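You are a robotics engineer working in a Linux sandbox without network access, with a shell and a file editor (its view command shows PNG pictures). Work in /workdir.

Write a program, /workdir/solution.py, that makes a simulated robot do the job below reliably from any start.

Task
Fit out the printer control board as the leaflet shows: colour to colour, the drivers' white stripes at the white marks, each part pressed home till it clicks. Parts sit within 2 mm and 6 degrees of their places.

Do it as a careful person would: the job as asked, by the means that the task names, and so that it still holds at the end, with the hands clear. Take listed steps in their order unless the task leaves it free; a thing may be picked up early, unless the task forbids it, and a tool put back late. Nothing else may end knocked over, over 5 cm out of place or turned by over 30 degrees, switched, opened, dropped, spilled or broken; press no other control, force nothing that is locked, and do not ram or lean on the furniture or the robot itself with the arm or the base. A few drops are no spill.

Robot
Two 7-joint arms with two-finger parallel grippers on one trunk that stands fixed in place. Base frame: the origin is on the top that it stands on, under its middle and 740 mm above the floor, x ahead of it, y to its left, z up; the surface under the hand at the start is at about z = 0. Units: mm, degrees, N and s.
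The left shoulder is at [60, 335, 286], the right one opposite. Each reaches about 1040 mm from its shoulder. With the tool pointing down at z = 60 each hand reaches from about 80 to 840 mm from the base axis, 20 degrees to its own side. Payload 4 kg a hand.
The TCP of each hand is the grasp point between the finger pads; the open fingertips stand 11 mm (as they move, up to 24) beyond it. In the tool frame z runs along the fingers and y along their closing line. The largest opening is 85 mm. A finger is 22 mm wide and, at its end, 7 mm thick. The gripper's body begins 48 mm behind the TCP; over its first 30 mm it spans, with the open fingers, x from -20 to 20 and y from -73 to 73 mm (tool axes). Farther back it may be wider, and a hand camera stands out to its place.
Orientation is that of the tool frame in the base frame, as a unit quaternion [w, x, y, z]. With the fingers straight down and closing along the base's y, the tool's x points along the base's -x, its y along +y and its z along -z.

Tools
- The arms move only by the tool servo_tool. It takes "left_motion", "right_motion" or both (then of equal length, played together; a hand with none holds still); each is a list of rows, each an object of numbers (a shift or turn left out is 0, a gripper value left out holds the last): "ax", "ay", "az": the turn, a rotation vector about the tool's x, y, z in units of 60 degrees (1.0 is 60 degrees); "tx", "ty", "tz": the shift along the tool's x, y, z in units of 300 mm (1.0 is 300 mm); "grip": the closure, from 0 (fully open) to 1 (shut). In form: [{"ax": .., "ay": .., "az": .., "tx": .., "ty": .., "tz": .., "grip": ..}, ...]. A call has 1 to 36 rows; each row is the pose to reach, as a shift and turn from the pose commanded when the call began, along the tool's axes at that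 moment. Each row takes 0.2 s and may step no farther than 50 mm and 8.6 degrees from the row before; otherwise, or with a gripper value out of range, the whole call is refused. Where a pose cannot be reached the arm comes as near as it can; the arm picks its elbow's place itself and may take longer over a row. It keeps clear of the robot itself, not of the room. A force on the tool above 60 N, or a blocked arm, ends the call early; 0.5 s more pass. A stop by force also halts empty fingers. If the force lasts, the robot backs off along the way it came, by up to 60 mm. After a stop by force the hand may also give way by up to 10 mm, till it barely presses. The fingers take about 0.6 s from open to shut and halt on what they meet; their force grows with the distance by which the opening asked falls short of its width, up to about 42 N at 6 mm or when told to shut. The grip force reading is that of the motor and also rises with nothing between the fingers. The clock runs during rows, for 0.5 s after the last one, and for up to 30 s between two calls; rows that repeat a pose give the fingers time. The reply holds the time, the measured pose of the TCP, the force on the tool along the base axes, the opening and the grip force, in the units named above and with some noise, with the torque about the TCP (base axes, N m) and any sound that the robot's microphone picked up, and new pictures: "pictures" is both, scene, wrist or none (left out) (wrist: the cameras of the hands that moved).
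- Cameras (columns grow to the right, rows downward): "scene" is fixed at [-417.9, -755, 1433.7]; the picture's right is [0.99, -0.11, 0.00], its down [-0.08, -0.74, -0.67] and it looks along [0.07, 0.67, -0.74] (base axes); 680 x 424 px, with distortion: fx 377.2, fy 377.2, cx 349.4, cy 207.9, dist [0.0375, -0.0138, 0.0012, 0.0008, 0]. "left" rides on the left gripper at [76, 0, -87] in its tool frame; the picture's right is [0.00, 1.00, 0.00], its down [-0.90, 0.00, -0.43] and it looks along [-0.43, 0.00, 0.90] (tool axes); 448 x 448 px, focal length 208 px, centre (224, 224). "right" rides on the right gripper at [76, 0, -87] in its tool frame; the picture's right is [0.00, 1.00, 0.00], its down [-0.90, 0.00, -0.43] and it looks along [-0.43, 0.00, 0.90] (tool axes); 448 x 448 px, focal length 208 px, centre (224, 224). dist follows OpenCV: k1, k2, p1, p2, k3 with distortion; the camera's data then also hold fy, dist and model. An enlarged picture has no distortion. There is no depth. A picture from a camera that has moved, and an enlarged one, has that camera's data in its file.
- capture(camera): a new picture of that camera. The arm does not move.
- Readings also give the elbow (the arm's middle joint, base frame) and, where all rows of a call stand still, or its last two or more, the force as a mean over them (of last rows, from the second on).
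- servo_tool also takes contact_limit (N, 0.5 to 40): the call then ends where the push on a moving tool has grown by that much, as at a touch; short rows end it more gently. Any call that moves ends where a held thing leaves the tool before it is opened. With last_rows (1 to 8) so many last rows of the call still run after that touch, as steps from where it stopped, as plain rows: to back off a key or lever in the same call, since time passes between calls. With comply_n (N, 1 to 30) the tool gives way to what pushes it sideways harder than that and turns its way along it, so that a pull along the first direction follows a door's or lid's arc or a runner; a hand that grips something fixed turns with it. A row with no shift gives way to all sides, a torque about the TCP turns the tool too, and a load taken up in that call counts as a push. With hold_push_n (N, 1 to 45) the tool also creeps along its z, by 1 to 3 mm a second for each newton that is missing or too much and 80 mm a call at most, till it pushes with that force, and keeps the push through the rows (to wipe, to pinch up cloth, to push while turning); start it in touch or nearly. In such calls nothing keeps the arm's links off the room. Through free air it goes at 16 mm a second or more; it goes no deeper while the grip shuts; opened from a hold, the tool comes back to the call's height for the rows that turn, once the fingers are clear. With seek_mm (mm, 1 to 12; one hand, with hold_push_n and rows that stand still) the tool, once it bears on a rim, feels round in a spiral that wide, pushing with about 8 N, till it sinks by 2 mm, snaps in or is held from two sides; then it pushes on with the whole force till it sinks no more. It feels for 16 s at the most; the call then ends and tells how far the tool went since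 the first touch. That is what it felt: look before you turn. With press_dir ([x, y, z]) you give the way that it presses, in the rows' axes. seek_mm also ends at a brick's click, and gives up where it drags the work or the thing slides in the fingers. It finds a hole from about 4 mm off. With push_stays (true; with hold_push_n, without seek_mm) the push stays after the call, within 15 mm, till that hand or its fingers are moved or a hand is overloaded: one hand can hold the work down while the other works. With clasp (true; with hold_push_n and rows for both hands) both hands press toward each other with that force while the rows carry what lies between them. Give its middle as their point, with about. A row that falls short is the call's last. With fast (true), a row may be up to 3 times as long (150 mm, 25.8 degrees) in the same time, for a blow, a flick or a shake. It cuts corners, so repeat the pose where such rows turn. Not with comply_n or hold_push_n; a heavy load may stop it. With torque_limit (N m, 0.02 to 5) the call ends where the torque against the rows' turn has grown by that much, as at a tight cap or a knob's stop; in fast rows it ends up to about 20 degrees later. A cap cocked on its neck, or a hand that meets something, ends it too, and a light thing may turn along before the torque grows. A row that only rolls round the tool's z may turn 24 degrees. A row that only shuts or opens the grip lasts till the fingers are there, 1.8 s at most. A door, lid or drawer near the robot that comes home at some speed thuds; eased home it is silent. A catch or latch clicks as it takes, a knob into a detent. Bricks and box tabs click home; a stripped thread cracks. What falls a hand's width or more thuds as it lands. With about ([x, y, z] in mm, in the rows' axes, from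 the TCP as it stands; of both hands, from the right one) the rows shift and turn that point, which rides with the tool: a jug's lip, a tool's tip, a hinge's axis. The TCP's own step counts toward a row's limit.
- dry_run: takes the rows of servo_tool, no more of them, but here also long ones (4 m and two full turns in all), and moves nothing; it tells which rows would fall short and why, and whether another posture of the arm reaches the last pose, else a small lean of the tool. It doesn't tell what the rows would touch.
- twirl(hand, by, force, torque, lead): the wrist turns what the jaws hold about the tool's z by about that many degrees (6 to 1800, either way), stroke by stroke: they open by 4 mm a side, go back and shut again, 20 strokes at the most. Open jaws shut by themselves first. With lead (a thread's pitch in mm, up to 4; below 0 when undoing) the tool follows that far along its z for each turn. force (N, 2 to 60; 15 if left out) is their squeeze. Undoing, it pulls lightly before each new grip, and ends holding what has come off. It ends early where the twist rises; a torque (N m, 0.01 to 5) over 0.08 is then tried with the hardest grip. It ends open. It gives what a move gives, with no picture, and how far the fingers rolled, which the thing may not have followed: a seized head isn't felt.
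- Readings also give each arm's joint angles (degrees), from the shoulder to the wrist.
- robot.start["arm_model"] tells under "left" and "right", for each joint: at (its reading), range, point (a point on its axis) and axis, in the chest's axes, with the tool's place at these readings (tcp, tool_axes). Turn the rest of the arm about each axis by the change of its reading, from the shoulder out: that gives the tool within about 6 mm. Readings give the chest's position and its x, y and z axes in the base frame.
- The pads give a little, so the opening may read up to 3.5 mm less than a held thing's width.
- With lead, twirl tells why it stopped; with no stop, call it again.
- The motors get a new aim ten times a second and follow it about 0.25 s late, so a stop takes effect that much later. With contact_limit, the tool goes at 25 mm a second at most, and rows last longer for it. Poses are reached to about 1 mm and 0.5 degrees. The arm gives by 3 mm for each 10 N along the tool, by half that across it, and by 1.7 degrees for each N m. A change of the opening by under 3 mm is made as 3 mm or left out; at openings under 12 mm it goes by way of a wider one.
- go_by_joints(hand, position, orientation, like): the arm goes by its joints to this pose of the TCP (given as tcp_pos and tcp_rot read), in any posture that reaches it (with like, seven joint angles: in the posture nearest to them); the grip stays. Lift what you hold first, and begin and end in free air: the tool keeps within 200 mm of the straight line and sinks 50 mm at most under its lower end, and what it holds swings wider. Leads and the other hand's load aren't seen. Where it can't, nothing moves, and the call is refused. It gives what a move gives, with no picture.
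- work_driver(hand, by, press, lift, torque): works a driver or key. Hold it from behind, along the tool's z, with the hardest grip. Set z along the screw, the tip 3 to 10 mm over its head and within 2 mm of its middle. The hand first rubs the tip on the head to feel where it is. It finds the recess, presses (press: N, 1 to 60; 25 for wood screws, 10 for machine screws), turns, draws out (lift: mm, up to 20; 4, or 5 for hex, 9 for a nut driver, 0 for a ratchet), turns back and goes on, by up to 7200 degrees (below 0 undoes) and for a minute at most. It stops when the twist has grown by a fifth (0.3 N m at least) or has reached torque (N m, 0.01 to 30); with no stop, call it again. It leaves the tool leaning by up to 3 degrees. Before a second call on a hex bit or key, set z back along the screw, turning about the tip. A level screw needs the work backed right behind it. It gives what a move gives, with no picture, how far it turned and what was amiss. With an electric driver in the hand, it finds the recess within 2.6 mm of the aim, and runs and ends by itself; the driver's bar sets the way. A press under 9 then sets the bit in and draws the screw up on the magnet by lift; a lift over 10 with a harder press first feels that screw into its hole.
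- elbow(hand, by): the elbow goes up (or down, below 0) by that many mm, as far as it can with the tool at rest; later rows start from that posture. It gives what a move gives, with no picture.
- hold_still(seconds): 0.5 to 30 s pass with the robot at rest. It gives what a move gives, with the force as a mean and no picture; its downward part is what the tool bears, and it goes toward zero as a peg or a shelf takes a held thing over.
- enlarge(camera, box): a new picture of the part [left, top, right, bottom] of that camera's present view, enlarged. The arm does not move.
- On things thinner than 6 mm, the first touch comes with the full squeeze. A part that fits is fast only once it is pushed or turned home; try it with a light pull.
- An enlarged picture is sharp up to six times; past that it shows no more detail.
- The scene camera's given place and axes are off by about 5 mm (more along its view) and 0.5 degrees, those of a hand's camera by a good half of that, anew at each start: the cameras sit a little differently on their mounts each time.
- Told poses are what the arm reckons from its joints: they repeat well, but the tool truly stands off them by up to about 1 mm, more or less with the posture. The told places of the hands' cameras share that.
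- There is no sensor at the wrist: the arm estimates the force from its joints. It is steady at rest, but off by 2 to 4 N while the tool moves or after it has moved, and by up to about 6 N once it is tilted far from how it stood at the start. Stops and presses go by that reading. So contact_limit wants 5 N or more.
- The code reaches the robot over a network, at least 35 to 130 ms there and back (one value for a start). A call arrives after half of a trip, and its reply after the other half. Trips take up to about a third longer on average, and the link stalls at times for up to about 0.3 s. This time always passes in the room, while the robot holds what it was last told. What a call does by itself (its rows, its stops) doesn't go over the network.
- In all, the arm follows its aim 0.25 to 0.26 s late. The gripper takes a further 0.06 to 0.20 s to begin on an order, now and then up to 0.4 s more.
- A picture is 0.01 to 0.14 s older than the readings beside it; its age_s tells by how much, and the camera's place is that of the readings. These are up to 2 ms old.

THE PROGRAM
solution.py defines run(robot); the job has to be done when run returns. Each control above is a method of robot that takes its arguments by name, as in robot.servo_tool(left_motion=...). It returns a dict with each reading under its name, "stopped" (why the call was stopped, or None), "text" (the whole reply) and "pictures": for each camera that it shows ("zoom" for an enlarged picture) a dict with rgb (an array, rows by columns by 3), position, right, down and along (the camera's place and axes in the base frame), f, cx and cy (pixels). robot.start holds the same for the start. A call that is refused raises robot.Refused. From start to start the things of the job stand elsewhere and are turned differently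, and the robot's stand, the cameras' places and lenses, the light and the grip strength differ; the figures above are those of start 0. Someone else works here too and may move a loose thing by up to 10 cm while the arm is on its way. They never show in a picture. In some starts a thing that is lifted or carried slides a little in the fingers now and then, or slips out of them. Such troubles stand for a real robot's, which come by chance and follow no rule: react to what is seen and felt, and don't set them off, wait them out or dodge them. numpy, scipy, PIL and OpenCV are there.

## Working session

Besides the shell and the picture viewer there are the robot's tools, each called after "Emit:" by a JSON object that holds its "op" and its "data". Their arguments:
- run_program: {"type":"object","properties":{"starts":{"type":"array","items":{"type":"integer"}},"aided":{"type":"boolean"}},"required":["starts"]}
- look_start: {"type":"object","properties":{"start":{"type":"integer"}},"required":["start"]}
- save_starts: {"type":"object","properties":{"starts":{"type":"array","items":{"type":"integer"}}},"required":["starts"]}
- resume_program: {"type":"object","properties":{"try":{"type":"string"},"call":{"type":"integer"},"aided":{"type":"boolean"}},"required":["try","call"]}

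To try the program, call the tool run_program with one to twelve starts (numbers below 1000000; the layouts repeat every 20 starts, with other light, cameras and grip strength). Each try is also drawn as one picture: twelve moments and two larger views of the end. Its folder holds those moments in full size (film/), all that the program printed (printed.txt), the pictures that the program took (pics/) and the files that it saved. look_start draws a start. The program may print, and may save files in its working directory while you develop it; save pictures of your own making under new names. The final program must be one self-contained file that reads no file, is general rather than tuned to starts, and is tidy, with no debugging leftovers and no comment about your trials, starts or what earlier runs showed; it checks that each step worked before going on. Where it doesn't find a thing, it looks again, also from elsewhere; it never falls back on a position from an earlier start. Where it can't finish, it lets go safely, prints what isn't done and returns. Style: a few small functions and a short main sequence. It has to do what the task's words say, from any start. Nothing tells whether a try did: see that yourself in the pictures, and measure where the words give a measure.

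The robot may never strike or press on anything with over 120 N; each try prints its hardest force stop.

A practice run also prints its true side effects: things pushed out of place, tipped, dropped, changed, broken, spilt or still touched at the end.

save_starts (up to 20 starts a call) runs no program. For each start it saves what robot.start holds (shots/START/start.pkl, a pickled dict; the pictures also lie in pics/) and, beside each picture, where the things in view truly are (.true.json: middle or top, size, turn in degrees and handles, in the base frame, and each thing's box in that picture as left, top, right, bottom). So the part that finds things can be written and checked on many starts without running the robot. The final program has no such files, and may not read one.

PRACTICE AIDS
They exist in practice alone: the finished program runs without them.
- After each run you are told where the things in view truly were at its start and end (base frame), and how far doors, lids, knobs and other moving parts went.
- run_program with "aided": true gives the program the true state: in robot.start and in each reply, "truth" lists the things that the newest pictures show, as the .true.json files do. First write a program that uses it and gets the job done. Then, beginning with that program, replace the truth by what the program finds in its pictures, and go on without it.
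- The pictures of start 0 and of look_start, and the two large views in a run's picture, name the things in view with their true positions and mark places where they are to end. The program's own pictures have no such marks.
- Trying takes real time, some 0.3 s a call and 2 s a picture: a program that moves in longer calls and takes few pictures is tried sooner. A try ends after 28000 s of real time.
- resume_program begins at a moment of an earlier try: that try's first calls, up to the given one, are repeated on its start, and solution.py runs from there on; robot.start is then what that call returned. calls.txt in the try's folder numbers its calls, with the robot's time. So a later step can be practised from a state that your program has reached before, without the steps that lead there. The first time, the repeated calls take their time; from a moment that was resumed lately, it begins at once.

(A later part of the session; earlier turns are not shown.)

```bash
cd /workdir && cat src/f_grasp.py src/e_arm.py
```

```text
# ---------------------------------------------------------------- choosing a grasp

# the ways in which a hand can face a part: the part's axis along which it closes, and the tool's turn in the part's frame
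AXES, FACINGS = map(np.array, zip(*[(axis, pose(turn=np.eye(3)[axis] * angle) @ tool_pose((0, 0, 0), flip + 90 * (axis == 0)))
                                    for axis, angle, flip in itertools.product((0, 1), range(0, 360, 5), (0, 180))]))


class Grasp:
    """How an arm holds a part (G: the tool in the part's frame) from a start pose to a goal: its seat, or a place to rest."""

    def __init__(self, arm, part, facing, start, goal, final, bodies):
        """Choose where the pads lie on the part, so that they hold much of it and touch nothing else."""
        self.arm, self.part, self.facing, self.start, self.goal, self.final = arm, part, facing, start, goal, final
        self.axis, R = AXES[facing], FACINGS[facing]
        self.width = np.ptp(part.body[:, self.axis])
        self.spare = max(0, part.travel - 3.5) * final  # the fingers may have to let go so much too early
        spots, worth = pad_spots(part, facing)

        def gaps(T, margin):
            return clearance(hand_sweep(self.width, self.width + 2 * margin), T @ R, bodies, spots @ T[:3, :3].T)

        options, near_goal = [], gaps(shifted(goal, self.spare * UP), 2.5)
        worth = worth + 0.15 * ((gaps(goal, 2.5) if self.spare else near_goal) > 0.4)
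        for margin, price in ((5, 0), (2, 0.15)):
            at_start = gaps(start, margin)
            total = worth - price + 0.04 * (np.minimum(at_start, 2.5) + np.minimum(near_goal, 2.5))
            total[np.minimum(at_start, near_goal) < 0.2] = -np.inf
            options.append((total.max(), np.argmax(total), margin, at_start[np.argmax(total)]))
        total, k, margin, room = max(options)
        self.G, self.opening, self.touch = shifted(R, spots[k]), self.width + 2 * margin, room < 1
        self.cost = 3 * (1.35 - total)


@functools.lru_cache(maxsize=300)
def pad_spots(part, facing):
    """Places of the TCP in the part's frame, and from 0 to 1 how well the pads hold the part from each."""
    axis, R, middle = AXES[facing], FACINGS[facing][:3, :3], part.body.mean(0)
    size = np.ptp(part.body, axis=0)
    face = np.insert(np.mgrid[-11:12:2, -11:12:2].reshape(2, -1).T / 24, axis, 0, axis=1) * size
    x, _, z = (face @ R).T
    pad_end, area = tip_length(size[axis]) - 1.5, size.prod() / size[axis]
    u, v = np.mgrid[-14:14.1:1, pad_end - z.min() - 15:pad_end - z.min():0.4].reshape(2, -1)
    held = area * (np.clip(11 - np.abs(x + u[:, None]), 0, 1) * np.clip(pad_end + 0.3 - z - v[:, None], 0, 1)).mean(1)
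    enough = held > min(8, area / 3)
    return (middle - np.c_[u, 0 * u, v] @ R.T)[enough], (np.sqrt(np.minimum(held / min(area, 120), 1)) - 0.012 * np.abs(u))[enough]


def hand_sweep(width, opening):
    """The room that the hand takes between two openings, with a margin round all but the fingers."""
    a, b = hand_boxes(width), hand_boxes(opening)
    boxes = np.stack([np.minimum(a[:, 0], b[:, 0]), np.maximum(a[:, 1], b[:, 1])], 1)
    boxes[4:] += [[-3], [3]]
    return boxes


def camera_slant(T):
    """How far from straight down the hand's camera looks at the fingertips."""
    return np.degrees(np.arccos(np.clip(-T[..., 2, :3] @ unit((0, 0, 22) - MOUNT[:3, 3]), -1, 1)))


def grasp_options(arms, part, start, goals, final, floor=0):
    """(least cost, effort, arm, facing, goal) for all ways that suit the arms, the most promising first."""
    options, tools = [], shifted(FACINGS, part.body.mean(0)) @ pose((0, 0, -20))
    for arm in arms:
        effort = arm.awkwardness(start @ tools) + 0.2 * arm.parked + np.where(np.isin(AXES, part.axes), 0.4 * (AXES != part.axes[0]), np.inf)
        for failed in part.failed_grasps:
            effort += (failed.arm is arm) * (((failed.start @ failed.G)[:3, :3] * (start @ tools)[:, :3, :3]).sum((1, 2)) > 2.8)
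        for goal in goals:
            both = effort + arm.awkwardness(goal @ tools) + final * (np.maximum(0, camera_slant(goal @ tools) - 36) / 25) ** 2
            options += [((both + floor)[k], both[k], arm, k, goal) for k in np.flatnonzero(both + floor < np.inf)]
    return sorted(options, key=lambda option: option[0])


def best_grasp(options, part, start, final, bodies, limit=np.inf):
    """The cheapest grasp that costs less than the limit, or None."""
    best = None
    for least, effort, arm, facing, goal in options:
        if least >= limit:
            break
        grasp = Grasp(arm, part, facing, start, goal, final, bodies)
        grasp.cost += effort
        if grasp.cost < limit:
            best, limit = grasp, grasp.cost
    return best


def least_costs(part, T, bodies):
    """For each facing, what a grasp costs at the least for the part's lying there."""
    usable = (lean_of(T @ FACINGS) < 63) & np.isin(AXES, part.axes)
    return np.array([Grasp(None, part, k, T, T, False, bodies).cost - 0.1 if usable[k] else np.inf for k in range(len(AXES))])


def free_spots(bench, part):
    """On each tray, two places that lie far from all else."""
    spots, taken = [], np.vstack([apply(T, corners(boxes)) for boxes, T in bench.bodies(part)])
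    for _, T in bench.trays:
        grid = apply(T, [(x, y, 8) for x in range(-65, 66, 10) for y in range(-90, 91, 10)])
        room = KDTree(taken[taken[:, 2] > 9, :2]).query(grid[:, :2])[0]
        for _ in range(2):
            spots.append(grid[np.argmax(np.minimum(room, 45) - 0.05 * np.linalg.norm(grid - T[:3, 3], axis=1))])
            room[np.linalg.norm(grid - spots[-1], axis=1) < 80] = 0
    return spots


def resting_places(bench, part):
    """Poses in which the part would lie firm and free on a tray, each with its least costs."""
    bodies, spots = bench.bodies(part), free_spots(bench, part)
    for rest in part.rests:
        points = apply(rest @ pose(-part.middle), corners(part.shape.boxes))
        low = points[:, 2].min()
        if np.ptp(points[points[:, 2] < low + 0.2, :2], axis=0).min() > 2.9:
            lying = pose(-low * UP) @ rest @ pose(-part.middle)
            floor = least_costs(part, lying, [TABLE])
            for spot, yaw in itertools.product(spots, range(0, 360, 30)):
                if clearance(part.shape.boxes, pose(spot + 3 * UP, (0, 0, yaw)) @ lying, bodies)[0] > 2.5:
                    yield pose(spot, (0, 0, yaw)) @ lying, floor


def plan(bench, part):
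    """The best grasp: straight to the seat, or else to a resting place from which the part is easier to fit."""
    arms, bodies, seats = bench.arms, bench.bodies(part), bench.seats(part)
    best = best_grasp(grasp_options(arms, part, part.T, seats, True), part, part.T, True, bodies)
    limit = best.cost - 1.5 if best else np.inf
    if limit < 2:
        return best
    here, legs = least_costs(part, part.T, bodies), []
    for T, floor in resting_places(bench, part):
        there, onward = grasp_options(arms, part, part.T, [T], False, np.maximum(here, floor)), grasp_options(arms, part, T, seats, True, floor)
        unsolved = 14 - 2 * T[2, 2]
        legs += [(there, onward, onward[0][0] if onward else unsolved, unsolved, T)] if there else []
    for there, onward, least, unsolved, T in sorted(legs, key=lambda leg: leg[0][0][0] + leg[2])[:40]:
        first = best_grasp(there, part, part.T, False, bodies, limit - least)
        second = first and best_grasp(onward, part, T, True, bodies, limit - first.cost)
        if first and first.cost + (second.cost if second else unsolved) < limit:
            best, limit = first, first.cost + (second.cost if second else unsolved)
    if not best:
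        raise Setback(f"there is no way to take the {part.name}")
    return best

# ---------------------------------------------------------------- arms

DOWN = pose(turn=(0, 180, 0))
MOUNT = pose((76.35, 0, -87), (0, -25.5, 0)) @ pose(turn=(0, 0, 90))
TABLE_CLEAR = 68


class Setback(Exception):
    """A step did not work; the caller looks again and retries."""


def tool_pose(at, yaw, lean=(0, 0, 0)):
    """The tool pointing down, leaned (about y: above 0 lifts the camera), then turned about the vertical."""
    return pose(at, (0, 0, yaw)) @ pose(turn=lean) @ DOWN


def yaw_of(T):
    """The turn of tool poses about the vertical."""
    return np.degrees(np.arctan2(-T[..., 1, 0] - T[..., 0, 1], T[..., 1, 1] - T[..., 0, 0]))


def lean_of(T):
    return np.degrees(np.arccos(np.clip(-T[..., 2, 2], -1, 1)))


def tip_length(width):
    """How far the fingertips stand beyond the TCP."""
    return np.interp(width, [0, 12, 17, 25, 34, 51, 68, 85], [24.1, 24.5, 24.4, 24, 23.2, 20.8, 16.8, 11])


def hand_boxes(width):
    """The hand as boxes in the tool frame; the first four are the fingers."""
    t, w = tip_length(width), width / 2
    boxes = []
    for s in (-1, 1):
        boxes += [[(-11, s * w, t - 38), (11, s * (w + 7), t)], [(-8, s * (w + 7), t - 44), (8, s * (w + 14), t - 6)]]
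    for s in (-1, 1):
        boxes += [[(-16, s * w, t - 58), (16, s * (w + 28), t - 39)], [(-19, s * w / 2, t - 76), (19, s * (w + 42), t - 58)]]
    boxes += [[(-20, -73, -110), (20, 73, -48)], [(-55, -40, -150), (40, 40, -86)], [(40, -16, -130), (102, 16, -83)],
              [(40, -46, -185), (85, 46, -135)], [(-48, -48, -360), (48, 48, -150)]]
    return np.sort(np.array(boxes, float), axis=1)


def clearance(boxes, T, bodies, shifts=np.zeros((1, 3))):
    """For each shift of the boxes at pose T, their least gap (below 0: overlap) to the bodies, up to 10 mm."""
    least = np.full(len(shifts), 10.0)
    mid, half = boxes.mean(1), (boxes[:, 1] - boxes[:, 0]) / 2
    for others, B in bodies:
        rel = inv(B) @ T
        A = rel[:3, :3].T
        crossed = (A[:, None, [1, 2, 0]] * np.eye(3)[:, [2, 0, 1]] - A[:, None, [2, 0, 1]] * np.eye(3)[:, [1, 2, 0]]).reshape(9, 3)
        axes = unit(np.vstack([np.eye(3), A, crossed[np.linalg.norm(crossed, axis=1) > 0.05]])).T
        apart = (apply(rel, mid) @ axes)[:, None] - others.mean(1) @ axes
        span = (half @ np.abs(A @ axes))[:, None] + (others[:, 1] - others[:, 0]) / 2 @ np.abs(axes)
        moves = shifts @ B[:3, :3] @ axes
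        near = (np.abs(apart) - span - np.abs(moves).max(0)).max(2) < 10
        if near.any():
            least = np.minimum(least, (np.abs(apart[near] + moves[:, None]) - span[near]).max(2).min(1))
    return least


def between(stations, step, turn):
    """Poses along stations given as (x, y, z, yaw, lean vector), at most step and turn apart."""
    poses = []
    for a, b in zip(stations, stations[1:]):
        d = b - a
        count = int(np.ceil(max(np.linalg.norm(d[:3]) / step, np.linalg.norm(d[3:]) / turn, 1e-6)))
        poses += [tool_pose(s[:3], s[3], s[4:]) for s in a + d * np.arange(1, count + 1)[:, None] / count]
    return poses


def station(T):
    return np.r_[T[:3, 3], yaw_of(T), turn_of(pose(turn=(0, 0, -yaw_of(T))) @ T @ DOWN)]


class Arm:
    """One arm with its hand and camera."""

    def __init__(self, robot, side):
        self.robot, self.side = robot, side
        start = robot.start
        points = np.array(start["arm_model"][side]["point"]) + start["chest position"]
        self.shoulder = points[1]
        self.upper, self.fore = np.linalg.norm(points[3] - points[1]), np.linalg.norm(points[5] - points[3])
        self.hand = np.linalg.norm(np.array(start["arm_model"][side]["tcp"]) + start["chest position"] - points[5])
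        self.mirror = 1 if start["arm_model"][side]["axis"][0][2] > 0 else -1
        self.columns = [(self.shoulder[:2], 190), (self.shoulder[:2] * [1, -1], 190), (np.array(start["chest position"][:2]), 130)]
        self.sag = 0.0  # how far the fingertips truly stand below their told height
        self.grasp = self.held = None  # what the hand holds, and its pose in the tool's frame
        self.parked = False
        self.clicks = 0  # parts heard to snap in, less those heard to pop out
        self.read(start)
        self.aim = self.home = self.tool
        self.mount = MOUNT
        self.lens = start["pictures"][side]
        self.white = table_white(self.lens["rgb"])

    def read(self, reply):
        w, x, y, z = reply[self.side + "_tcp_rot"]
        self.tool = pose(reply[self.side + "_tcp_pos"], Rotation.from_quat([x, y, z, w]).as_rotvec(degrees=True))
        self.tool[2, 3] -= self.sag
        self.width = reply[self.side + "_grip_width"]
        self.force = np.array(reply[self.side + "_wrist_force"])
        self.joints = np.array(reply[self.side + "_joint angles"])
        self.elbow = np.array(reply[self.side + "_elbow"])
        self.reply = reply
        self.clicks += sum(1 if sound == "snap" else -1 for sound in re.findall(r"snap|\bpop", str(reply.get("heard", ""))))

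    def rows(self, poses):
        rows, last = [], np.zeros(3)
        for T in poses:
            step = inv(self.aim) @ T
            turn = turn_of(step)
            turn = min((turn, turn - 360 * unit(turn)), key=lambda option: np.linalg.norm(option - last))
            rows.append(dict(zip(("tx", "ty", "tz", "ax", "ay", "az"), map(float, np.r_[step[:3, 3] / 300, turn / 60]))))
            last = turn
        return rows

    def send(self, poses, opening=None, **options):
        rows = self.rows(poses)
        if opening is not None:
            rows = [dict(row, grip=float(np.clip(1 - opening / 85, 0, 1))) for row in rows]
        self.read(self.robot.servo_tool(**{self.side + "_motion": rows}, **options))
        self.aim = self.tool if self.reply["stopped"] else poses[-1]

    def play(self, poses, opening=None, **options):
        """Run the tool through these poses in free air; True if nothing stopped it."""
        for i in range(0, len(poses), 20):
            length = gap(self.aim, poses[i:i + 20][-1])[0]
            self.send(poses[i:i + 20], opening, **options)
            distance, angle = gap(self.aim, self.tool)
            error = np.r_[(self.tool - self.aim)[:3, 3], turn_of(self.tool @ inv(self.aim))]
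            self.aim = nudged(self.aim, error if distance > 1 or angle > 1 else error / 4, self.aim[:3, 3])
            if self.reply["stopped"] or distance > 3 + 0.012 * length or angle > 2:
                return False
        return True

    def move(self, T, step=40.0, settle=0, **options):
        """Go straight to a pose near by."""
        a, b = station(self.aim), station(T)
        b[3] = a[3] + wrap(b[3] - a[3])
        return self.play(between([a, b], step, 8) + [T] * settle, **options)

    def grip(self, opening):
        self.send([self.aim], opening)

    def check_hold(self):
        if self.width < self.grasp.width - 6:
            part, self.grasp = self.grasp.part, None
            part.lose(self.tool[:3, 3])
            raise Setback(f"the {part.name} slipped out")

    def boxes(self):
        """The hand and what it holds."""
        if not self.grasp:
            return hand_boxes(self.width)
        points = apply(self.held, corners(self.grasp.part.shape.boxes))
        return np.concatenate([hand_boxes(self.grasp.width), [[points.min(0), points.max(0)]]])

    def wrist(self, T):
        """From the shoulder to the wrist."""
        return T[..., :3, 3] - self.hand * T[..., :3, 2] - self.shoulder

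    def highest_elbow(self, T):
        d, ahead = np.linalg.norm(self.wrist(T), axis=-1, keepdims=True), unit(self.wrist(T))
        along = (d * d + self.upper ** 2 - self.fore ** 2) / (2 * d)
        return along * ahead + np.sqrt(np.maximum(self.upper ** 2 - along ** 2, 0)) * unit(UP - ahead[..., 2:] * ahead)

    def strain(self, T):
        """0 where the arm reaches these poses with ease, 1 and more where it cannot."""
        d = np.linalg.norm(self.wrist(T), axis=-1)
        bend = np.degrees(np.arccos(np.clip((unit(self.wrist(T) - self.highest_elbow(T)) * T[..., :3, 2]).sum(-1), -1, 1)))
        crowding = [room - np.linalg.norm(T[..., :2, :] @ point - column, axis=-1) for column, room in self.columns
                    for point in ((0, 0, 0, 1), (0, 0, -150, 1), (0, 0, -300, 1), (60, 0, -110, 1))]
        return np.max([0 * d, (300 - d) / 45, (d - 660) / 55, (bend - 90) / 22, np.max(crowding, axis=0) / 60], axis=0)

    def winding(self, T):
        """The tool's yaw from the arm's own heading; the last joint allows about 0 to 360 degrees of it."""
        return (yaw_of(T) - np.degrees(np.arctan2(self.wrist(T)[..., 1], self.wrist(T)[..., 0]))) % 360

    def awkwardness(self, T):
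        lean, strain = lean_of(T), self.strain(T)
        cost = (lean / 50) ** 2 + 1.5 * strain + np.maximum(0, np.abs(self.winding(T) - 180) - 140) / 80
        return np.where((lean > 63) | (strain > 1), np.inf, cost)

    def shortfall(self, poses):
        """Why the arm could not run through these poses, or None."""
        return self.robot.dry_run(**{self.side + "_motion": self.rows(poses[:36])}).get(self.side + " hand would fall short")

    def reaches(self, T):
        why = self.shortfall([T])
        return not why or "another posture of the arm reaches" in why

    def over(self, T, extra=0):
        """The pose T, raised till the hand and its load are higher than all on the trays and the board."""
        return shifted(T, max(0, TABLE_CLEAR + extra - apply(T, corners(self.boxes()))[:, 2].min()) * UP)

    def routes(self, T, bodies):
        """Ways to T that rise over the things on the table, cross and come down."""
        a, b = station(self.aim), station(T)
        short = wrap(b[3] - a[3])
        wound = self.mirror * self.joints[6] - wrap(self.winding(self.aim) + short - self.winding(T))
        turns = sorted((short, short - np.sign(short) * 360), key=lambda turn: max(abs(wound + turn), 172))
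        for extra, upright, turn in itertools.product((0, 70, 150), (False, True), turns):
            b[3] = a[3] + turn
            a2, b2 = a.copy(), b.copy()
            a2[2], b2[2] = self.over(self.aim, extra)[2, 3], self.over(T, extra)[2, 3]
            a3, b3 = (s * [1, 1, 1, 1, 0, 0, 0] for s in (a2, b2))
            cross = [a2, a3, b3, b2] if upright else [a2, b2]
            if all(clearance(self.boxes(), P, bodies)[0] > 8 for P in between(cross, 40, 15)):
                yield [a] + cross + [b.copy()]

    def travel(self, T, bodies, opening=None):
        """Go to T without touching the bodies, from a posture with the elbow well up."""
        if self.parked or (self.elbow - self.shoulder - self.highest_elbow(self.tool))[2] < -110:
            self.change_posture(T)
        for fresh in (False, True):
            for stations in itertools.islice(self.routes(T, bodies), 8):
                if not self.shortfall(between(stations, 150, 35)):
                    if self.play(between(stations, 42, 8) + [T], opening=opening) and (gap(T, self.tool)[0] < 1 or self.move(T)):
                        return
                    raise Setback(f"the {self.side} arm was stopped on its way")
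            if not fresh:
                self.change_posture(T)
        raise Setback(f"the {self.side} arm finds no way")

    def heading(self, T):
        x, y, _ = T[:3, 3] - self.shoulder
        return np.degrees(np.arctan2(y, x))

    def swing(self, heading, distance, height, winding):
        """High over the table, go by the joints into the plain elbow-up posture; True if that worked."""
        self.move(shifted(self.aim, (0, 0, max(0, 230 - self.aim[2, 3]))))
        goal = tool_pose(apply(pose((*self.shoulder[:2], 0), (0, 0, heading)), (distance, 0, height)), heading + winding)
        like = [self.mirror * heading, 20, 0, 95, 0, 65, self.mirror * np.clip(winding - 180, -170, 170)]
        x, y, z, w = Rotation.from_matrix(goal[:3, :3]).as_quat().tolist()
        try:
            self.read(self.robot.go_by_joints(hand=self.side, position=goal[:3, 3].tolist(), orientation=[w, x, y, z],
                                              like=np.array(like).tolist()))
        except self.robot.Refused:
            return False
        self.aim, self.parked = self.tool, False
        return not self.reply["stopped"]

    def change_posture(self, T):
        self.swing(self.heading(T), np.clip(np.linalg.norm((T[:3, 3] - self.shoulder)[:2]), 330, 480), 260, self.winding(T))

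    def park(self, bodies):
        """Wait high up near the own shoulder, a little outward of where the hand stood at the start."""
        heading = self.heading(self.home) + 40 * np.sign(self.shoulder[1])
        at = apply(pose((*self.shoulder[:2], 0), (0, 0, heading)), (250, 0, 450))
        if np.linalg.norm(at - self.tool[:3, 3]) > 20 and not self.swing(heading, 250, 450, 180):
            self.travel(tool_pose(at, heading + 180), bodies)
        self.parked = True

    def viewpoint(self, target, distance, yaw, lean=0, above=10):
        """The tool pose that shows the target from that distance, so many degrees above the picture's middle."""
        T = tool_pose((0, 0, 0), yaw, (0, lean, 0))
        a = np.radians(above)
        return shifted(T, target - apply(T @ self.mount, distance * np.array([0, -np.sin(a), np.cos(a)])))

    def view(self, picture):
        """A view from the present pose; the picture's axes tell the tool's turn more finely than the readings."""
        axes = Rotation.from_matrix(np.array([picture[k] for k in ("right", "down", "along")]).T).as_matrix()
        self.tool = self.tool.copy()
        self.tool[:3, :3] = axes @ MOUNT[:3, :3].T
        return View(picture, self.tool @ self.mount, self.white, [(self.boxes()[:9], self.tool)])

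    def wide(self):
        return self.view(self.robot.capture(camera=self.side)["pictures"][self.side])

    def zoom(self, target, radius):
        """An enlarged picture of a ball around the target."""
        x, y, z = apply(inv(self.tool @ self.mount), target)
        size = np.array(np.shape(self.lens["rgb"])[1::-1])
        half = np.clip(self.lens["f"] * radius * np.linalg.norm([x, y, z]) / z ** 2, size[0] / 12, size.min() / 2.05)
        u, v = np.clip(self.lens["f"] * np.array([x, y]) / z + [self.lens["cx"], self.lens["cy"]], half, size - half)
        box = [float(b) for b in (u - half, v - half, u + half, v + half)]
        return self.view(self.robot.enlarge(camera=self.side, box=box)["pictures"]["zoom"])
```

```bash
cd /workdir && cat src/g_bench.py src/d_find.py
```

```text
# ---------------------------------------------------------------- what stands on the bench

TABLE = (np.array([[(-1500, -1500, -40), (1500, 1500, 0.0)]]), np.eye(4))


class Bench:
    """The arms and all that is known of the things around them."""

    def __init__(self, robot):
        self.robot = robot
        self.arms = [Arm(robot, "left"), Arm(robot, "right")]
        self.parts = leaflet_parts()
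        self.board = None
        self.trays, self.scenery, self.looked = [], [], []

    def part_pose(self, part):
        for arm in self.arms:
            if arm.grasp and arm.grasp.part is part:
                return arm.tool @ arm.held
        return shifted(self.board @ part.seat, part.proud * UP) if part.inserted else part.T

    def missing(self):
        return [part for part in self.parts if self.part_pose(part) is None]

    def clicked(self):
        """Is one part more fast on the board than the finished ones?"""
        return sum(arm.clicks for arm in self.arms) > sum(part.done for part in self.parts)

    def seats(self, part):
        return [self.board @ part.seat @ turn for turn in part.turns]

    def bodies(self, without=None):
        things = [(part.shape.boxes, self.part_pose(part)) for part in self.parts if part is not without]
        things += [(BOARD.boxes, self.board)] + [(shape.boxes, T) for shape, T in self.trays]
        return [TABLE] + self.scenery + [(boxes, T) for boxes, T in things if T is not None]

    def make_room(self, arm):
        self.arms[arm is self.arms[0]].park(self.bodies())

    def go(self, arm, T, opening=None):
        self.make_room(arm)
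        arm.travel(T, self.bodies(arm.grasp and arm.grasp.part), None if arm.grasp else opening)

    def go_look(self, arm, target, distance, leans, unlike=(), above=10):
        """Take the camera to look at a target, from a side unlike that of the given tool poses."""
        def merit(T):
            return min([gap(T, other)[1] for other in unlike] + [110]) / 25 - arm.awkwardness(T) - gap(T, arm.tool)[1] / 300

        self.make_room(arm)
        poses = [arm.viewpoint(target, distance, yaw, lean, above) for yaw in range(0, 360, 15) for lean in leans]
        poses = (T for T in sorted(poses, key=merit, reverse=True)
                 if merit(T) > -np.inf and clearance(hand_boxes(85), T, self.bodies())[0] > 9)
        for T in itertools.islice(poses, 12):
            if arm.reaches(T):
                return self.go(arm, T, 85)
        raise Setback(f"the {arm.side} arm finds no place to look from")

    def nearer_arm(self, point):
        return min(self.arms, key=lambda arm: abs(np.linalg.norm((point - arm.shoulder)[:2]) - 380))

    def blocked(self, view, without=None):
        """The view, knowing what stands in the way of a part (or, with none, of the board)."""
        skipped = [TABLE[0]] + [BOARD.boxes] * (without is None)
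        bodies = [body for body in self.bodies(without) if not any(body[0] is boxes for boxes in skipped)]
        view.blockers = view.blockers[:1] + bodies
        return view

    def mask(self, view, part):
        """Two layers: the part's colour, and the pixels that count since no other known thing explains them."""
        known = view.paint(BOARD, self.board, colour=part.colour)
        for other in self.parts:
            T = self.part_pose(other)
            if other is not part and T is not None and view.pixel_size(T[:3, 3]) * view.f > other.radius:
                known |= view.paint(other.shape, T, colour="any")
        counts = view.clear * (1 - cv2.dilate(known, np.ones((5, 5))))
        return np.dstack([view.mask(part.colour) * counts, counts]).astype(np.float32)

    def likeness(self, part, T, view):
        return likeness(part, T, [view], [self.mask(view, part)])


def level(T, z=0):
    """The pose set upright at the height z."""
    return pose((*T[:2, 3], z), (0, 0, yaw_of(T @ DOWN)))


def look_for_board(bench, arm, places, rough=False):
    """Find the board afresh: from where the hand is, else from high over these places."""
    for place in [None] + places:
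        if place is not None:
            bench.go_look(arm, place, 400, (0, -15), [arm.tool])
        score, B = spot_board(arm.wide())
        if score > 0.25:
            bench.board = B
            if rough or sight_board(bench, arm, 20, np.arange(-6, 6.1, 1.5), (0,))[1] > 0.45:
                return
    raise Setback("the control board is not to be seen")


def sight_board(bench, arm, span, turns, depths):
    """Measure the whole board in one picture; gives its pose in the camera's frame and how well it matched."""
    view = bench.blocked(arm.zoom(apply(bench.board, (0, 0, PCB)), 100))
    B = search(BOARD, bench.board, view, span, turns, depths=depths)
    B = fit(BOARD, B, [view], (5, 5, 5, 2, 2, 2), reaches=(4, 3, 2, 2, 2))
    match = edge_match(BOARD, B, [view])
    if match > 0.45:
        bench.board = level(B)
    return inv(view.T) @ B, match


def track_board(bench, view, span):
    """Correct the board's pose by what this view shows of it; True if it matches."""
    B = fit(BOARD, search(BOARD, bench.board, bench.blocked(view), span), [view], (2, 2, 0.7, 0.05, 0.05, 0.5), level(bench.board))
    found = edge_match(BOARD, B, [view]) > 0.3
    if found:
        bench.board = B
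    return found


def track_trays(bench, view):
    """Correct the trays' poses by what this view shows of them."""
    for i, (shape, T) in enumerate(bench.trays):
        view.blockers = [body for body in bench.blocked(view).blockers if body[0] is not shape.boxes]
        found = fit(shape, T, [view], (1.5, 1.5, 0.05, 0.02, 0.02, 0.4), reaches=(7, 5, 3, 2))
        if edge_match(shape, found, [view]) > 0.35:
            bench.trays[i] = shape, found


def hand_eye(sightings, board):
    """The camera's mount and the board's pose that agree best with the board as seen from several tool poses."""
    marks = np.array([(x, y, 20) for x in (-50, 50) for y in (-50, 50)])

    def solution(x):
        return MOUNT @ pose(x[:3], x[3:6]), board @ pose(x[6:9], x[9:])

    def misses(x):
        mount, B = solution(x)
        seen = [apply(tool @ mount @ T, marks) - apply(B, marks) for tool, T in sightings]
        return np.r_[np.ravel(seen) / 0.5, x[:3] / [3, 3, 8], x[3:6] / 0.4, x[8] / 0.1, x[9:11] / 0.1]

    mount, board = solution(least_squares(misses, np.zeros(12), loss="soft_l1").x)
    return mount, level(board)


def calibrate(bench, arm):
    """Find how the camera sits on the hand and how high the fingertips truly are; gives wide views taken on the way."""
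    sightings, views, misses = [], [], 0
    while len(sightings) < 5:
        centre, distance = apply(bench.board, (0, 0, PCB)), (320, 320, 210, 210, 170)[len(sightings)]
        bench.go_look(arm, centre, distance, (-15, 0, 15), bench.looked[-3:])
        bench.looked.append(arm.tool)
        span, turns = (8, (0,)) if sightings else (20, np.arange(-6, 6.1, 1.5))
        seen, match = sight_board(bench, arm, span, turns, np.arange(-18, 19, 4.5))
        if match > 0.45:
            sightings.append((arm.tool, seen))
            views += [(arm.tool, arm.wide())] if distance > 200 else []
        elif misses < 6:
            look_for_board(bench, arm, [centre], rough=True)
            sightings, misses = [], misses + 1
        else:
            raise Setback("the control board cannot be measured")
    arm.mount, bench.board = hand_eye(sightings, bench.board)
    sag = feel_rim(bench, arm)
    arm.sag, arm.aim, arm.tool = arm.sag + sag, shifted(arm.aim, -sag * UP), shifted(arm.tool, -sag * UP)
    arm.mount, bench.board = hand_eye([(shifted(tool, -sag * UP), T) for tool, T in sightings], bench.board)
    for tool, view in views:
        view.T = shifted(tool, -sag * UP) @ arm.mount
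    return [view for _, view in views]


def feel_rim(bench, arm):
    """Touch the rim of the middle sockets with the shut fingers: how much higher than reckoned is it met?"""
    def touch():
        return min((bench.board @ tool_pose((0, 28, RIM + tip_length(0)), yaw) for yaw in (0, 180)), key=arm.awkwardness)

    bench.go(arm, shifted(touch(), 45 * UP), 0)
    board, there = bench.board, track_board(bench, arm.zoom(apply(bench.board, (0, 0, PCB)), 70), 3)
    bench.board = board
    if not there:
        raise Setback("the control board has moved")
    arm.move(shifted(touch(), 4 * UP), step=5, contact_limit=8)
    felt = not arm.move(shifted(touch(), -6 * UP), step=1, contact_limit=6)
    sag = (arm.tool - touch())[2, 3]
    arm.move(shifted(touch(), 45 * UP))
    return sag if felt and abs(sag) < 2.5 else 0.0


def survey(bench):
    """Find the board, calibrate both hands on it, and find the leaflet and the trays."""
    first = [arm.view(arm.lens) for arm in bench.arms]
    score, bench.board = max((spot_board(view) for view in first), key=lambda found: found[0])
    if score < 0.3:
        between_hands = sum(arm.home[:3, 3] for arm in bench.arms) * [0.4, 0.4, 0]
        bench.board = None
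        look_for_board(bench, bench.nearer_arm(between_hands), [between_hands + (0, y, 0) for y in (0, 0, 150, -150)], rough=True)
    views = [view for arm in bench.arms for view in persist(bench, 4, calibrate, arm)]
    for arm, view in zip(bench.arms, first):
        view.T = view.T @ inv(MOUNT) @ arm.mount
    for _ in range(4):
        leaflet, bench.trays = spot_leaflet(first + views), tell_trays(*spot_trays(first + views, bench.board[:3, 3]))
        if leaflet and len(bench.trays) == 2:
            break
        arm = bench.nearer_arm(bench.board[:3, 3])
        bench.go_look(arm, bench.board[:3, 3], 450, (-15, 0, 15), [arm.tool])
        views.append(arm.wide())
    bench.scenery = [leaflet] if leaflet else []
    for _, T in bench.trays:
        persist(bench, 3, look_around, apply(T, (0, 0, 12)))


def look_around(bench, centre, reach=190):
    """Look at a place from two sides, closely at all unexplained colour, and name the parts that lie there."""
    arm, stations = bench.nearer_arm(centre), []
    for _ in range(2):
        bench.go_look(arm, centre, 270, (-20,), bench.looked[-2:], above=16)
        bench.looked.append(arm.tool)
        wide = arm.wide()
        forget_moved(bench, wide, centre, reach)
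        stations.append([wide] + close_ups(bench, arm, wide, centre, reach))
        wide.blockers = wide.blockers[:1]
    renew_trays(bench, [views[0] for views in stations], centre)
    for turns, enough in ((resting_turns, 0.6), (any_turns, 0.54)):
        identify(bench, stations, centre, reach, turns, enough)


def renew_trays(bench, views, centre):
    """Take a tray to have moved where these views show it clearly better at another place near by."""
    for found, (i, (shape, old)) in itertools.product(spot_trays(views, centre)[0], enumerate(bench.trays)):
        T = min((found, found @ pose(turn=(0, 0, 180))), key=lambda T: gap(T, old)[1])
        if gap(T, old)[0] < 150 and edge_match(shape, T, views) > max(0.45, edge_match(shape, old, views) + 0.2):
            bench.trays[i] = shape, T


def forget_moved(bench, view, centre, reach):
    for part in bench.parts:
        if part.T is not None and np.linalg.norm(part.centre() - centre) < reach and bench.blocked(view, part).shows(
                apply(part.T, part.body)).all():
            if Glimpse(view, bench.mask(view, part), part.centre(), part.radius).overlap(part.shape, part.T)[8:13, 8:13].max() < 0.2:
                part.lose(part.centre())


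def close_ups(bench, arm, wide, centre, reach):
    zooms = []
    wide.blockers = wide.blockers[:1] + bench.scenery
    for part in {part.colour: part for part in bench.missing()}.values():
        radius = max(24, 1.3 * part.radius)
        blurred = cv2.GaussianBlur(bench.mask(wide, part)[..., 0], (0, 0), radius / 6 / wide.pixel_size(centre))
        points = wide.on_plane(cv2.connectedComponentsWithStats((blurred > 0.13).astype(np.uint8))[3][1:], 14)
        for point in points[wide.shows(points) & (np.linalg.norm(points - centre, axis=1) < reach)][:8]:
            if not any(frames(zoom, point, radius) and zoom.pixel_size(point) < radius / 70 for zoom in zooms):
                zooms.append(arm.zoom(point, radius))
    return zooms


def frames(view, point, radius):
    return view.inside(view.project(point), radius / view.pixel_size(point))


def identify(bench, stations, centre, reach, turns, enough):
    """Try each missing part at each spot of its colour; the best matches win."""
    found = []
    for part in bench.missing():
        masks = {view: bench.mask(view, part) for views in stations for view in views}
        for spot in colour_spots([[(v, masks[v][..., 0].copy()) for v in views] for views in stations], centre, reach, part.radius):
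            views = [min(views, key=lambda v: v.pixel_size(spot) + 10 * (not frames(v, spot, part.radius))) for views in stations]
            found.append((*recognise(part, spot, views, [masks[view] for view in views], turns(part)), part, views))
    for score, T, part, views in sorted(found, key=lambda f: -f[0]):
        if score > enough and part.T is None and all(
                np.linalg.norm(apply(T, part.middle) - other.centre()) > 9 for other in bench.parts if other.T is not None):
            part.T = laid_down(bench, part, T, views)


def laid_down(bench, part, T, views):
    """The pose set square on its face and on the level that carries it, where it is near to that."""
    centre, face = apply(T, part.middle), np.round(T[2, :3])
    if np.abs(face).sum() != 1 or face @ T[2, :3] < np.cos(np.radians(6)):
        return T
    T = nudged(T, np.r_[0, 0, 0, np.degrees(np.cross(T[:3, :3] @ face, UP))], centre)
    holders = [apply(B, box.mean(0)) for shape, B in bench.trays if shape is TRAYS[1] for box in shape.boxes[1:]]
    in_holder = any(np.linalg.norm((holder - centre)[:2]) < 3 for holder in holders)
    drop = np.array([HOLDER - part.travel] if in_holder else [0, 8, PCB]) - apply(T, corners(part.shape.boxes))[:, 2].min()
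    if np.abs(drop).min() > 2.5:
        return T
    return fit(part.shape, shifted(T, min(drop, key=abs) * UP), views, (2, 2, 0.02, 0.02, 0.02, 3))


def find_part(bench, part):
    """Look where the part was last, then at the trays and the board, then round about."""
    places = [] if part.last_seen is None else [part.last_seen]
    places += [apply(T, (0, 0, 12)) for T in [T for _, T in bench.trays] + [bench.board]]
    around = [places[0] + (x, y, 0) for x, y in ((0, 200), (0, -200), (-100, 0))]
    for place in places[:1] + places + around:
        try:
            look_around(bench, place)
        except Setback:
            continue
        if part.T is not None:
            return
    raise Setback(f"the {part.name} is not to be seen")


# ---------------------------------------------------------------- finding things in pictures

def spot_board(view):
    """A rough pose of the control board from the pattern of its coloured sockets, and how well that matches."""
    centre, half, step = view.T[:2, 3], 500, 2.5
    maps = {colour: np.minimum(cv2.GaussianBlur(view.from_above(view.mask(colour), centre, half, step, RIM), (0, 0), 1.5), 0.4)
            for colour in ("red", "green", "blue", "yellow", "orange")}
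    best = (0, None)
    for yaw in range(0, 360, 3):
        total = 0
        for colour, x, y, _, mouth in SOCKETS[:-1]:
            for at in {(x, y - mouth[1] / 2), (x, y + mouth[1] / 2)}:
                dx, dy, _ = np.round(apply(pose(turn=(0, 0, yaw)), (*at, 0)) / step).astype(int)
                total = total + maps[colour][40 + dx:dx - 40, 40 + dy:dy - 40] / (0.4 * 24)
        i, j = np.unravel_index(np.argmax(total), total.shape)
        if total[i, j] > best[0]:
            best = (total[i, j], pose((*(centre - half + step * np.array([i + 40, j + 40])), 0), (0, 0, yaw)))
    return best


def mosaic(views, images, centre, half, step, z):
    """The mean of the images, laid on the level z."""
    clear = [view.from_above(view.clear, centre, half, step, z) for view in views]
    total = sum(c * view.from_above(image, centre, half, step, z) for c, view, image in zip(clear, views, images))
    return total / np.maximum(sum(clear), 1)


def spot_trays(views, centre):
    """The wooden rectangles that the views show, and a measure of how well a tray's holders suit one of them."""
    half, step = 560, 2.5
    wood = mosaic(views, [view.mask("wood") for view in views], centre, half, step, 8).astype(np.float32)
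    grid = np.insert(np.mgrid[-64:65, -64:65].transpose(1, 2, 0) * step, 2, 0, axis=2)
    beyond = [(np.abs(grid @ pose(turn=(0, 0, yaw))[:3, :2]) - (85, 110)).max(2) for yaw in range(0, 180, 2)]
    scores = np.array([cv2.filter2D(wood, -1, (b < 0) / (b < 0).sum() - 0.3 * (np.abs(b - 6) < 6) / (np.abs(b - 6) < 6).sum(),
                                    borderType=cv2.BORDER_CONSTANT) for b in beyond])
    found = []
    while len(found) < 2 and scores.max() > 0.45:
        k, i, j = np.unravel_index(np.argmax(scores), scores.shape)
        scores[:, max(i - 60, 0):i + 60, max(j - 60, 0):j + 60] = 0
        T = pose((*(centre[:2] - half + step * np.array([i, j])), 0), (0, 0, 2 * k))
        found.append(fit(tray_shape([]), T, views, (5, 5, 0.1, 0.05, 0.05, 3), reaches=(4, 3, 2)))

    def holders_seen(shape, T):
        steps = np.array([(0, 0, 0), (1, 0, 0), (-1, 0, 0), (0, 1, 0), (0, -1, 0)])
        points = apply(T, shape.boxes[1:].mean(1)[:, None] + steps * (np.ptp(shape.boxes[1:], axis=1)[:, None] / 2 + 12))
        seen = sample(wood, (points[..., 1::-1] - centre[1::-1] + half) / step)
        return np.maximum(np.sort(seen[:, 1:])[:, 1] - seen[:, 0], 0).mean()

    return found, holders_seen


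def tell_trays(rectangles, holders_seen):
    """Which rectangle is which tray, and which way round."""
    choices = [[max(((shape, T @ pose(turn=(0, 0, a))) for a in (0, 180)), key=lambda c: holders_seen(*c))
                for shape, T in zip(shapes, rectangles)] for shapes in (TRAYS, TRAYS[::-1])]
    return max(choices, key=lambda trays: sum(holders_seen(*tray) for tray in trays))


def meet(eyes, rays):
    """The point nearest to the rays from these eyes."""
    across = np.eye(3) - rays[..., None] * rays[..., None, :]
    return np.linalg.solve(across.sum(-3) + 1e-9 * np.eye(3), (across @ eyes[..., None]).sum(-3))[..., 0]


def spot_leaflet(views):
    """The slanted leaflet as a body, from the print that several views show of it; None if it is not seen."""
    sift, marks, points = cv2.SIFT_create(contrastThreshold=0.02), [], [np.zeros((0, 3))]
    for view in views:
        keys, looks = sift.detectAndCompute(cv2.cvtColor(view.rgb, cv2.COLOR_RGB2GRAY), view.clear.astype(np.uint8))
        if len(keys) > 1:
            marks.append((view.T[:3, 3], view.ray(cv2.KeyPoint_convert(keys)), looks))
    for (a, rays_a, looks_a), (b, rays_b, looks_b) in itertools.combinations(marks, 2):
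        pairs = np.array([(rays_a[m.queryIdx], rays_b[m.trainIdx]) for m in cv2.BFMatcher(crossCheck=True).match(looks_a, looks_b)])
        normal, p = np.cross(pairs[:, 0], pairs[:, 1]), meet(np.array([a, b]), pairs)
        points.append(p[(np.abs(unit(normal) @ (b - a)) < 2) & (np.linalg.norm(normal, axis=1) > 0.15) & (np.abs(p[:, 2] - 150) < 120)])
    points, best = np.vstack(points), []
    for yaw in range(360 if len(points) else 0):
        T = pose(turn=(0, 0, yaw)) @ pose(turn=(54, 0, 0))
        local = points @ T[:3, :3]
        near = np.abs(local[:, 2] - local[:, 2, None]) < 4
        if near.sum(1).max() > len(best):
            best, slant = local[near[np.argmax(near.sum(1))]], T
    if len(best) < 15:
        return None
    (low, _, _), (_, _, face), (high, _, _) = np.percentile(best, [5, 50, 95], axis=0)
    foot = -face / np.tan(np.radians(54))
    return np.array([[(min(low, high - 420), foot, face - 30), (max(high, low + 420), foot + 335, face + 4)]]), slant


class Glimpse:
    """The small piece of a view in which a part may lie; the mask holds its colour, and which pixels count."""

    def __init__(self, view, mask, point, radius):
        self.view, self.scale = view, 16 * view.pixel_size(point) / radius
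        self.origin = view.project(point) - 32 / self.scale
        uv = np.mgrid[:64, :64][::-1].transpose(1, 2, 0) / self.scale + self.origin
        self.colour, self.counts = cv2.split(sample(cv2.GaussianBlur(mask, (0, 0), 0.35 / self.scale), uv, cv2.BORDER_CONSTANT))

    def overlap(self, shape, T):
        """How well the shape's colour covers that of the picture, for each shift (none at 10, 10)."""
        body = self.view.paint(shape, T, self.origin + 9.67 / self.scale, 3 * self.scale, (132, 132))
        body = cv2.resize(body.astype(np.float32), (44, 44), interpolation=cv2.INTER_AREA)
        both, around, painted = (cv2.matchTemplate(image, pattern, cv2.TM_CCORR) for image, pattern in (
            (self.colour, body), (self.colour ** 2, cv2.dilate(np.ceil(body), np.ones((9, 9)))), (self.counts, body ** 2)))
        return both / (np.maximum(painted, 0.3 * (body ** 2).sum()) + around - both + 1)


def recognise(part, point, views, masks, turns):
    """The best pose of a part near this point among the given turns, and a score from 0 to 1."""
    glimpses = [Glimpse(view, mask, point, part.radius) for view, mask in zip(views, masks)]
    eyes, tried = np.array([view.T[:3, 3] for view in views]), []
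    for R in turns:
        T = pose(point) @ R @ pose(-part.middle)
        peaks = [cv2.minMaxLoc(g.overlap(part.shape, T))[1::2] for g in glimpses]
        rays = np.array([g.view.ray(g.origin + (np.array(at) + 22) / g.scale) for g, (_, at) in zip(glimpses, peaks)])
        tried.append((np.mean([value for value, _ in peaks]), shifted(T, meet(eyes, rays) - point)))
    tried.sort(key=lambda t: -t[0])
    best, starts = (0, None), []
    for value, T in tried:
        if value < max(0.35, tried[0][0] - 0.12) or len(starts) == 8:
            break
        if all(gap(T, other)[1] > 25 for other in starts):
            starts.append(T)
            T = fit(part.shape, T, views, (3, 3, 3, 6, 6, 12), reaches=(7, 5, 3, 2, 2))
            best = max(best, (likeness(part, T, views, masks) + 0.02 * (T[2, 2] > 0.95), T), key=lambda b: b[0])
    return best


def likeness(part, T, views, masks):
    """From 0 to 1, how well colour and edges agree with the part at this pose."""
    cover = [Glimpse(view, mask, apply(T, part.middle), part.radius).overlap(part.shape, T)[10, 10] for view, mask in zip(views, masks)]
    return (np.mean(cover) + edge_match(part.shape, T, views) + edges_explained(part.shape, T, views)) / 3


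def resting_turns(part):
    return [pose(turn=(0, 0, yaw)) @ rest for rest in part.rests for yaw in np.arange(0, 360, min(12, 250 / part.radius))]


def any_turns(part):
    turns = Rotation.random(2000 // len(part.turns), random_state=0).as_rotvec(degrees=True)
    return resting_turns(part) + [pose(turn=turn) for turn in turns]


def colour_spots(stations, centre, half, size):
    """Places where each station (a list of views with their masks) sees a blob, the strongest first."""
    step, levels = 2.0, (6, 14, 22, 30, 38)

    def seen(station, z):
        layer = np.max([view.from_above(mask, centre, half, step, z) for view, mask in station], axis=0)
        return cv2.GaussianBlur(layer, (0, 0), size / 3 / step)

    blobs = np.array([np.sqrt(np.prod([seen(station, z) for station in stations], axis=0)) for z in levels])
    spots, (x, y) = [], np.mgrid[-half:half:step, -half:half:step]
    while len(spots) < 6 and blobs.max() > 0.12:
        k, i, j = np.unravel_index(np.argmax(blobs), blobs.shape)
        spots.append(np.array([centre[0] + x[i, j], centre[1] + y[i, j], levels[k]]))
        blobs[:, np.hypot(x - x[i, j], y - y[i, j]) < 1.4 * size] = 0
    return spots
```

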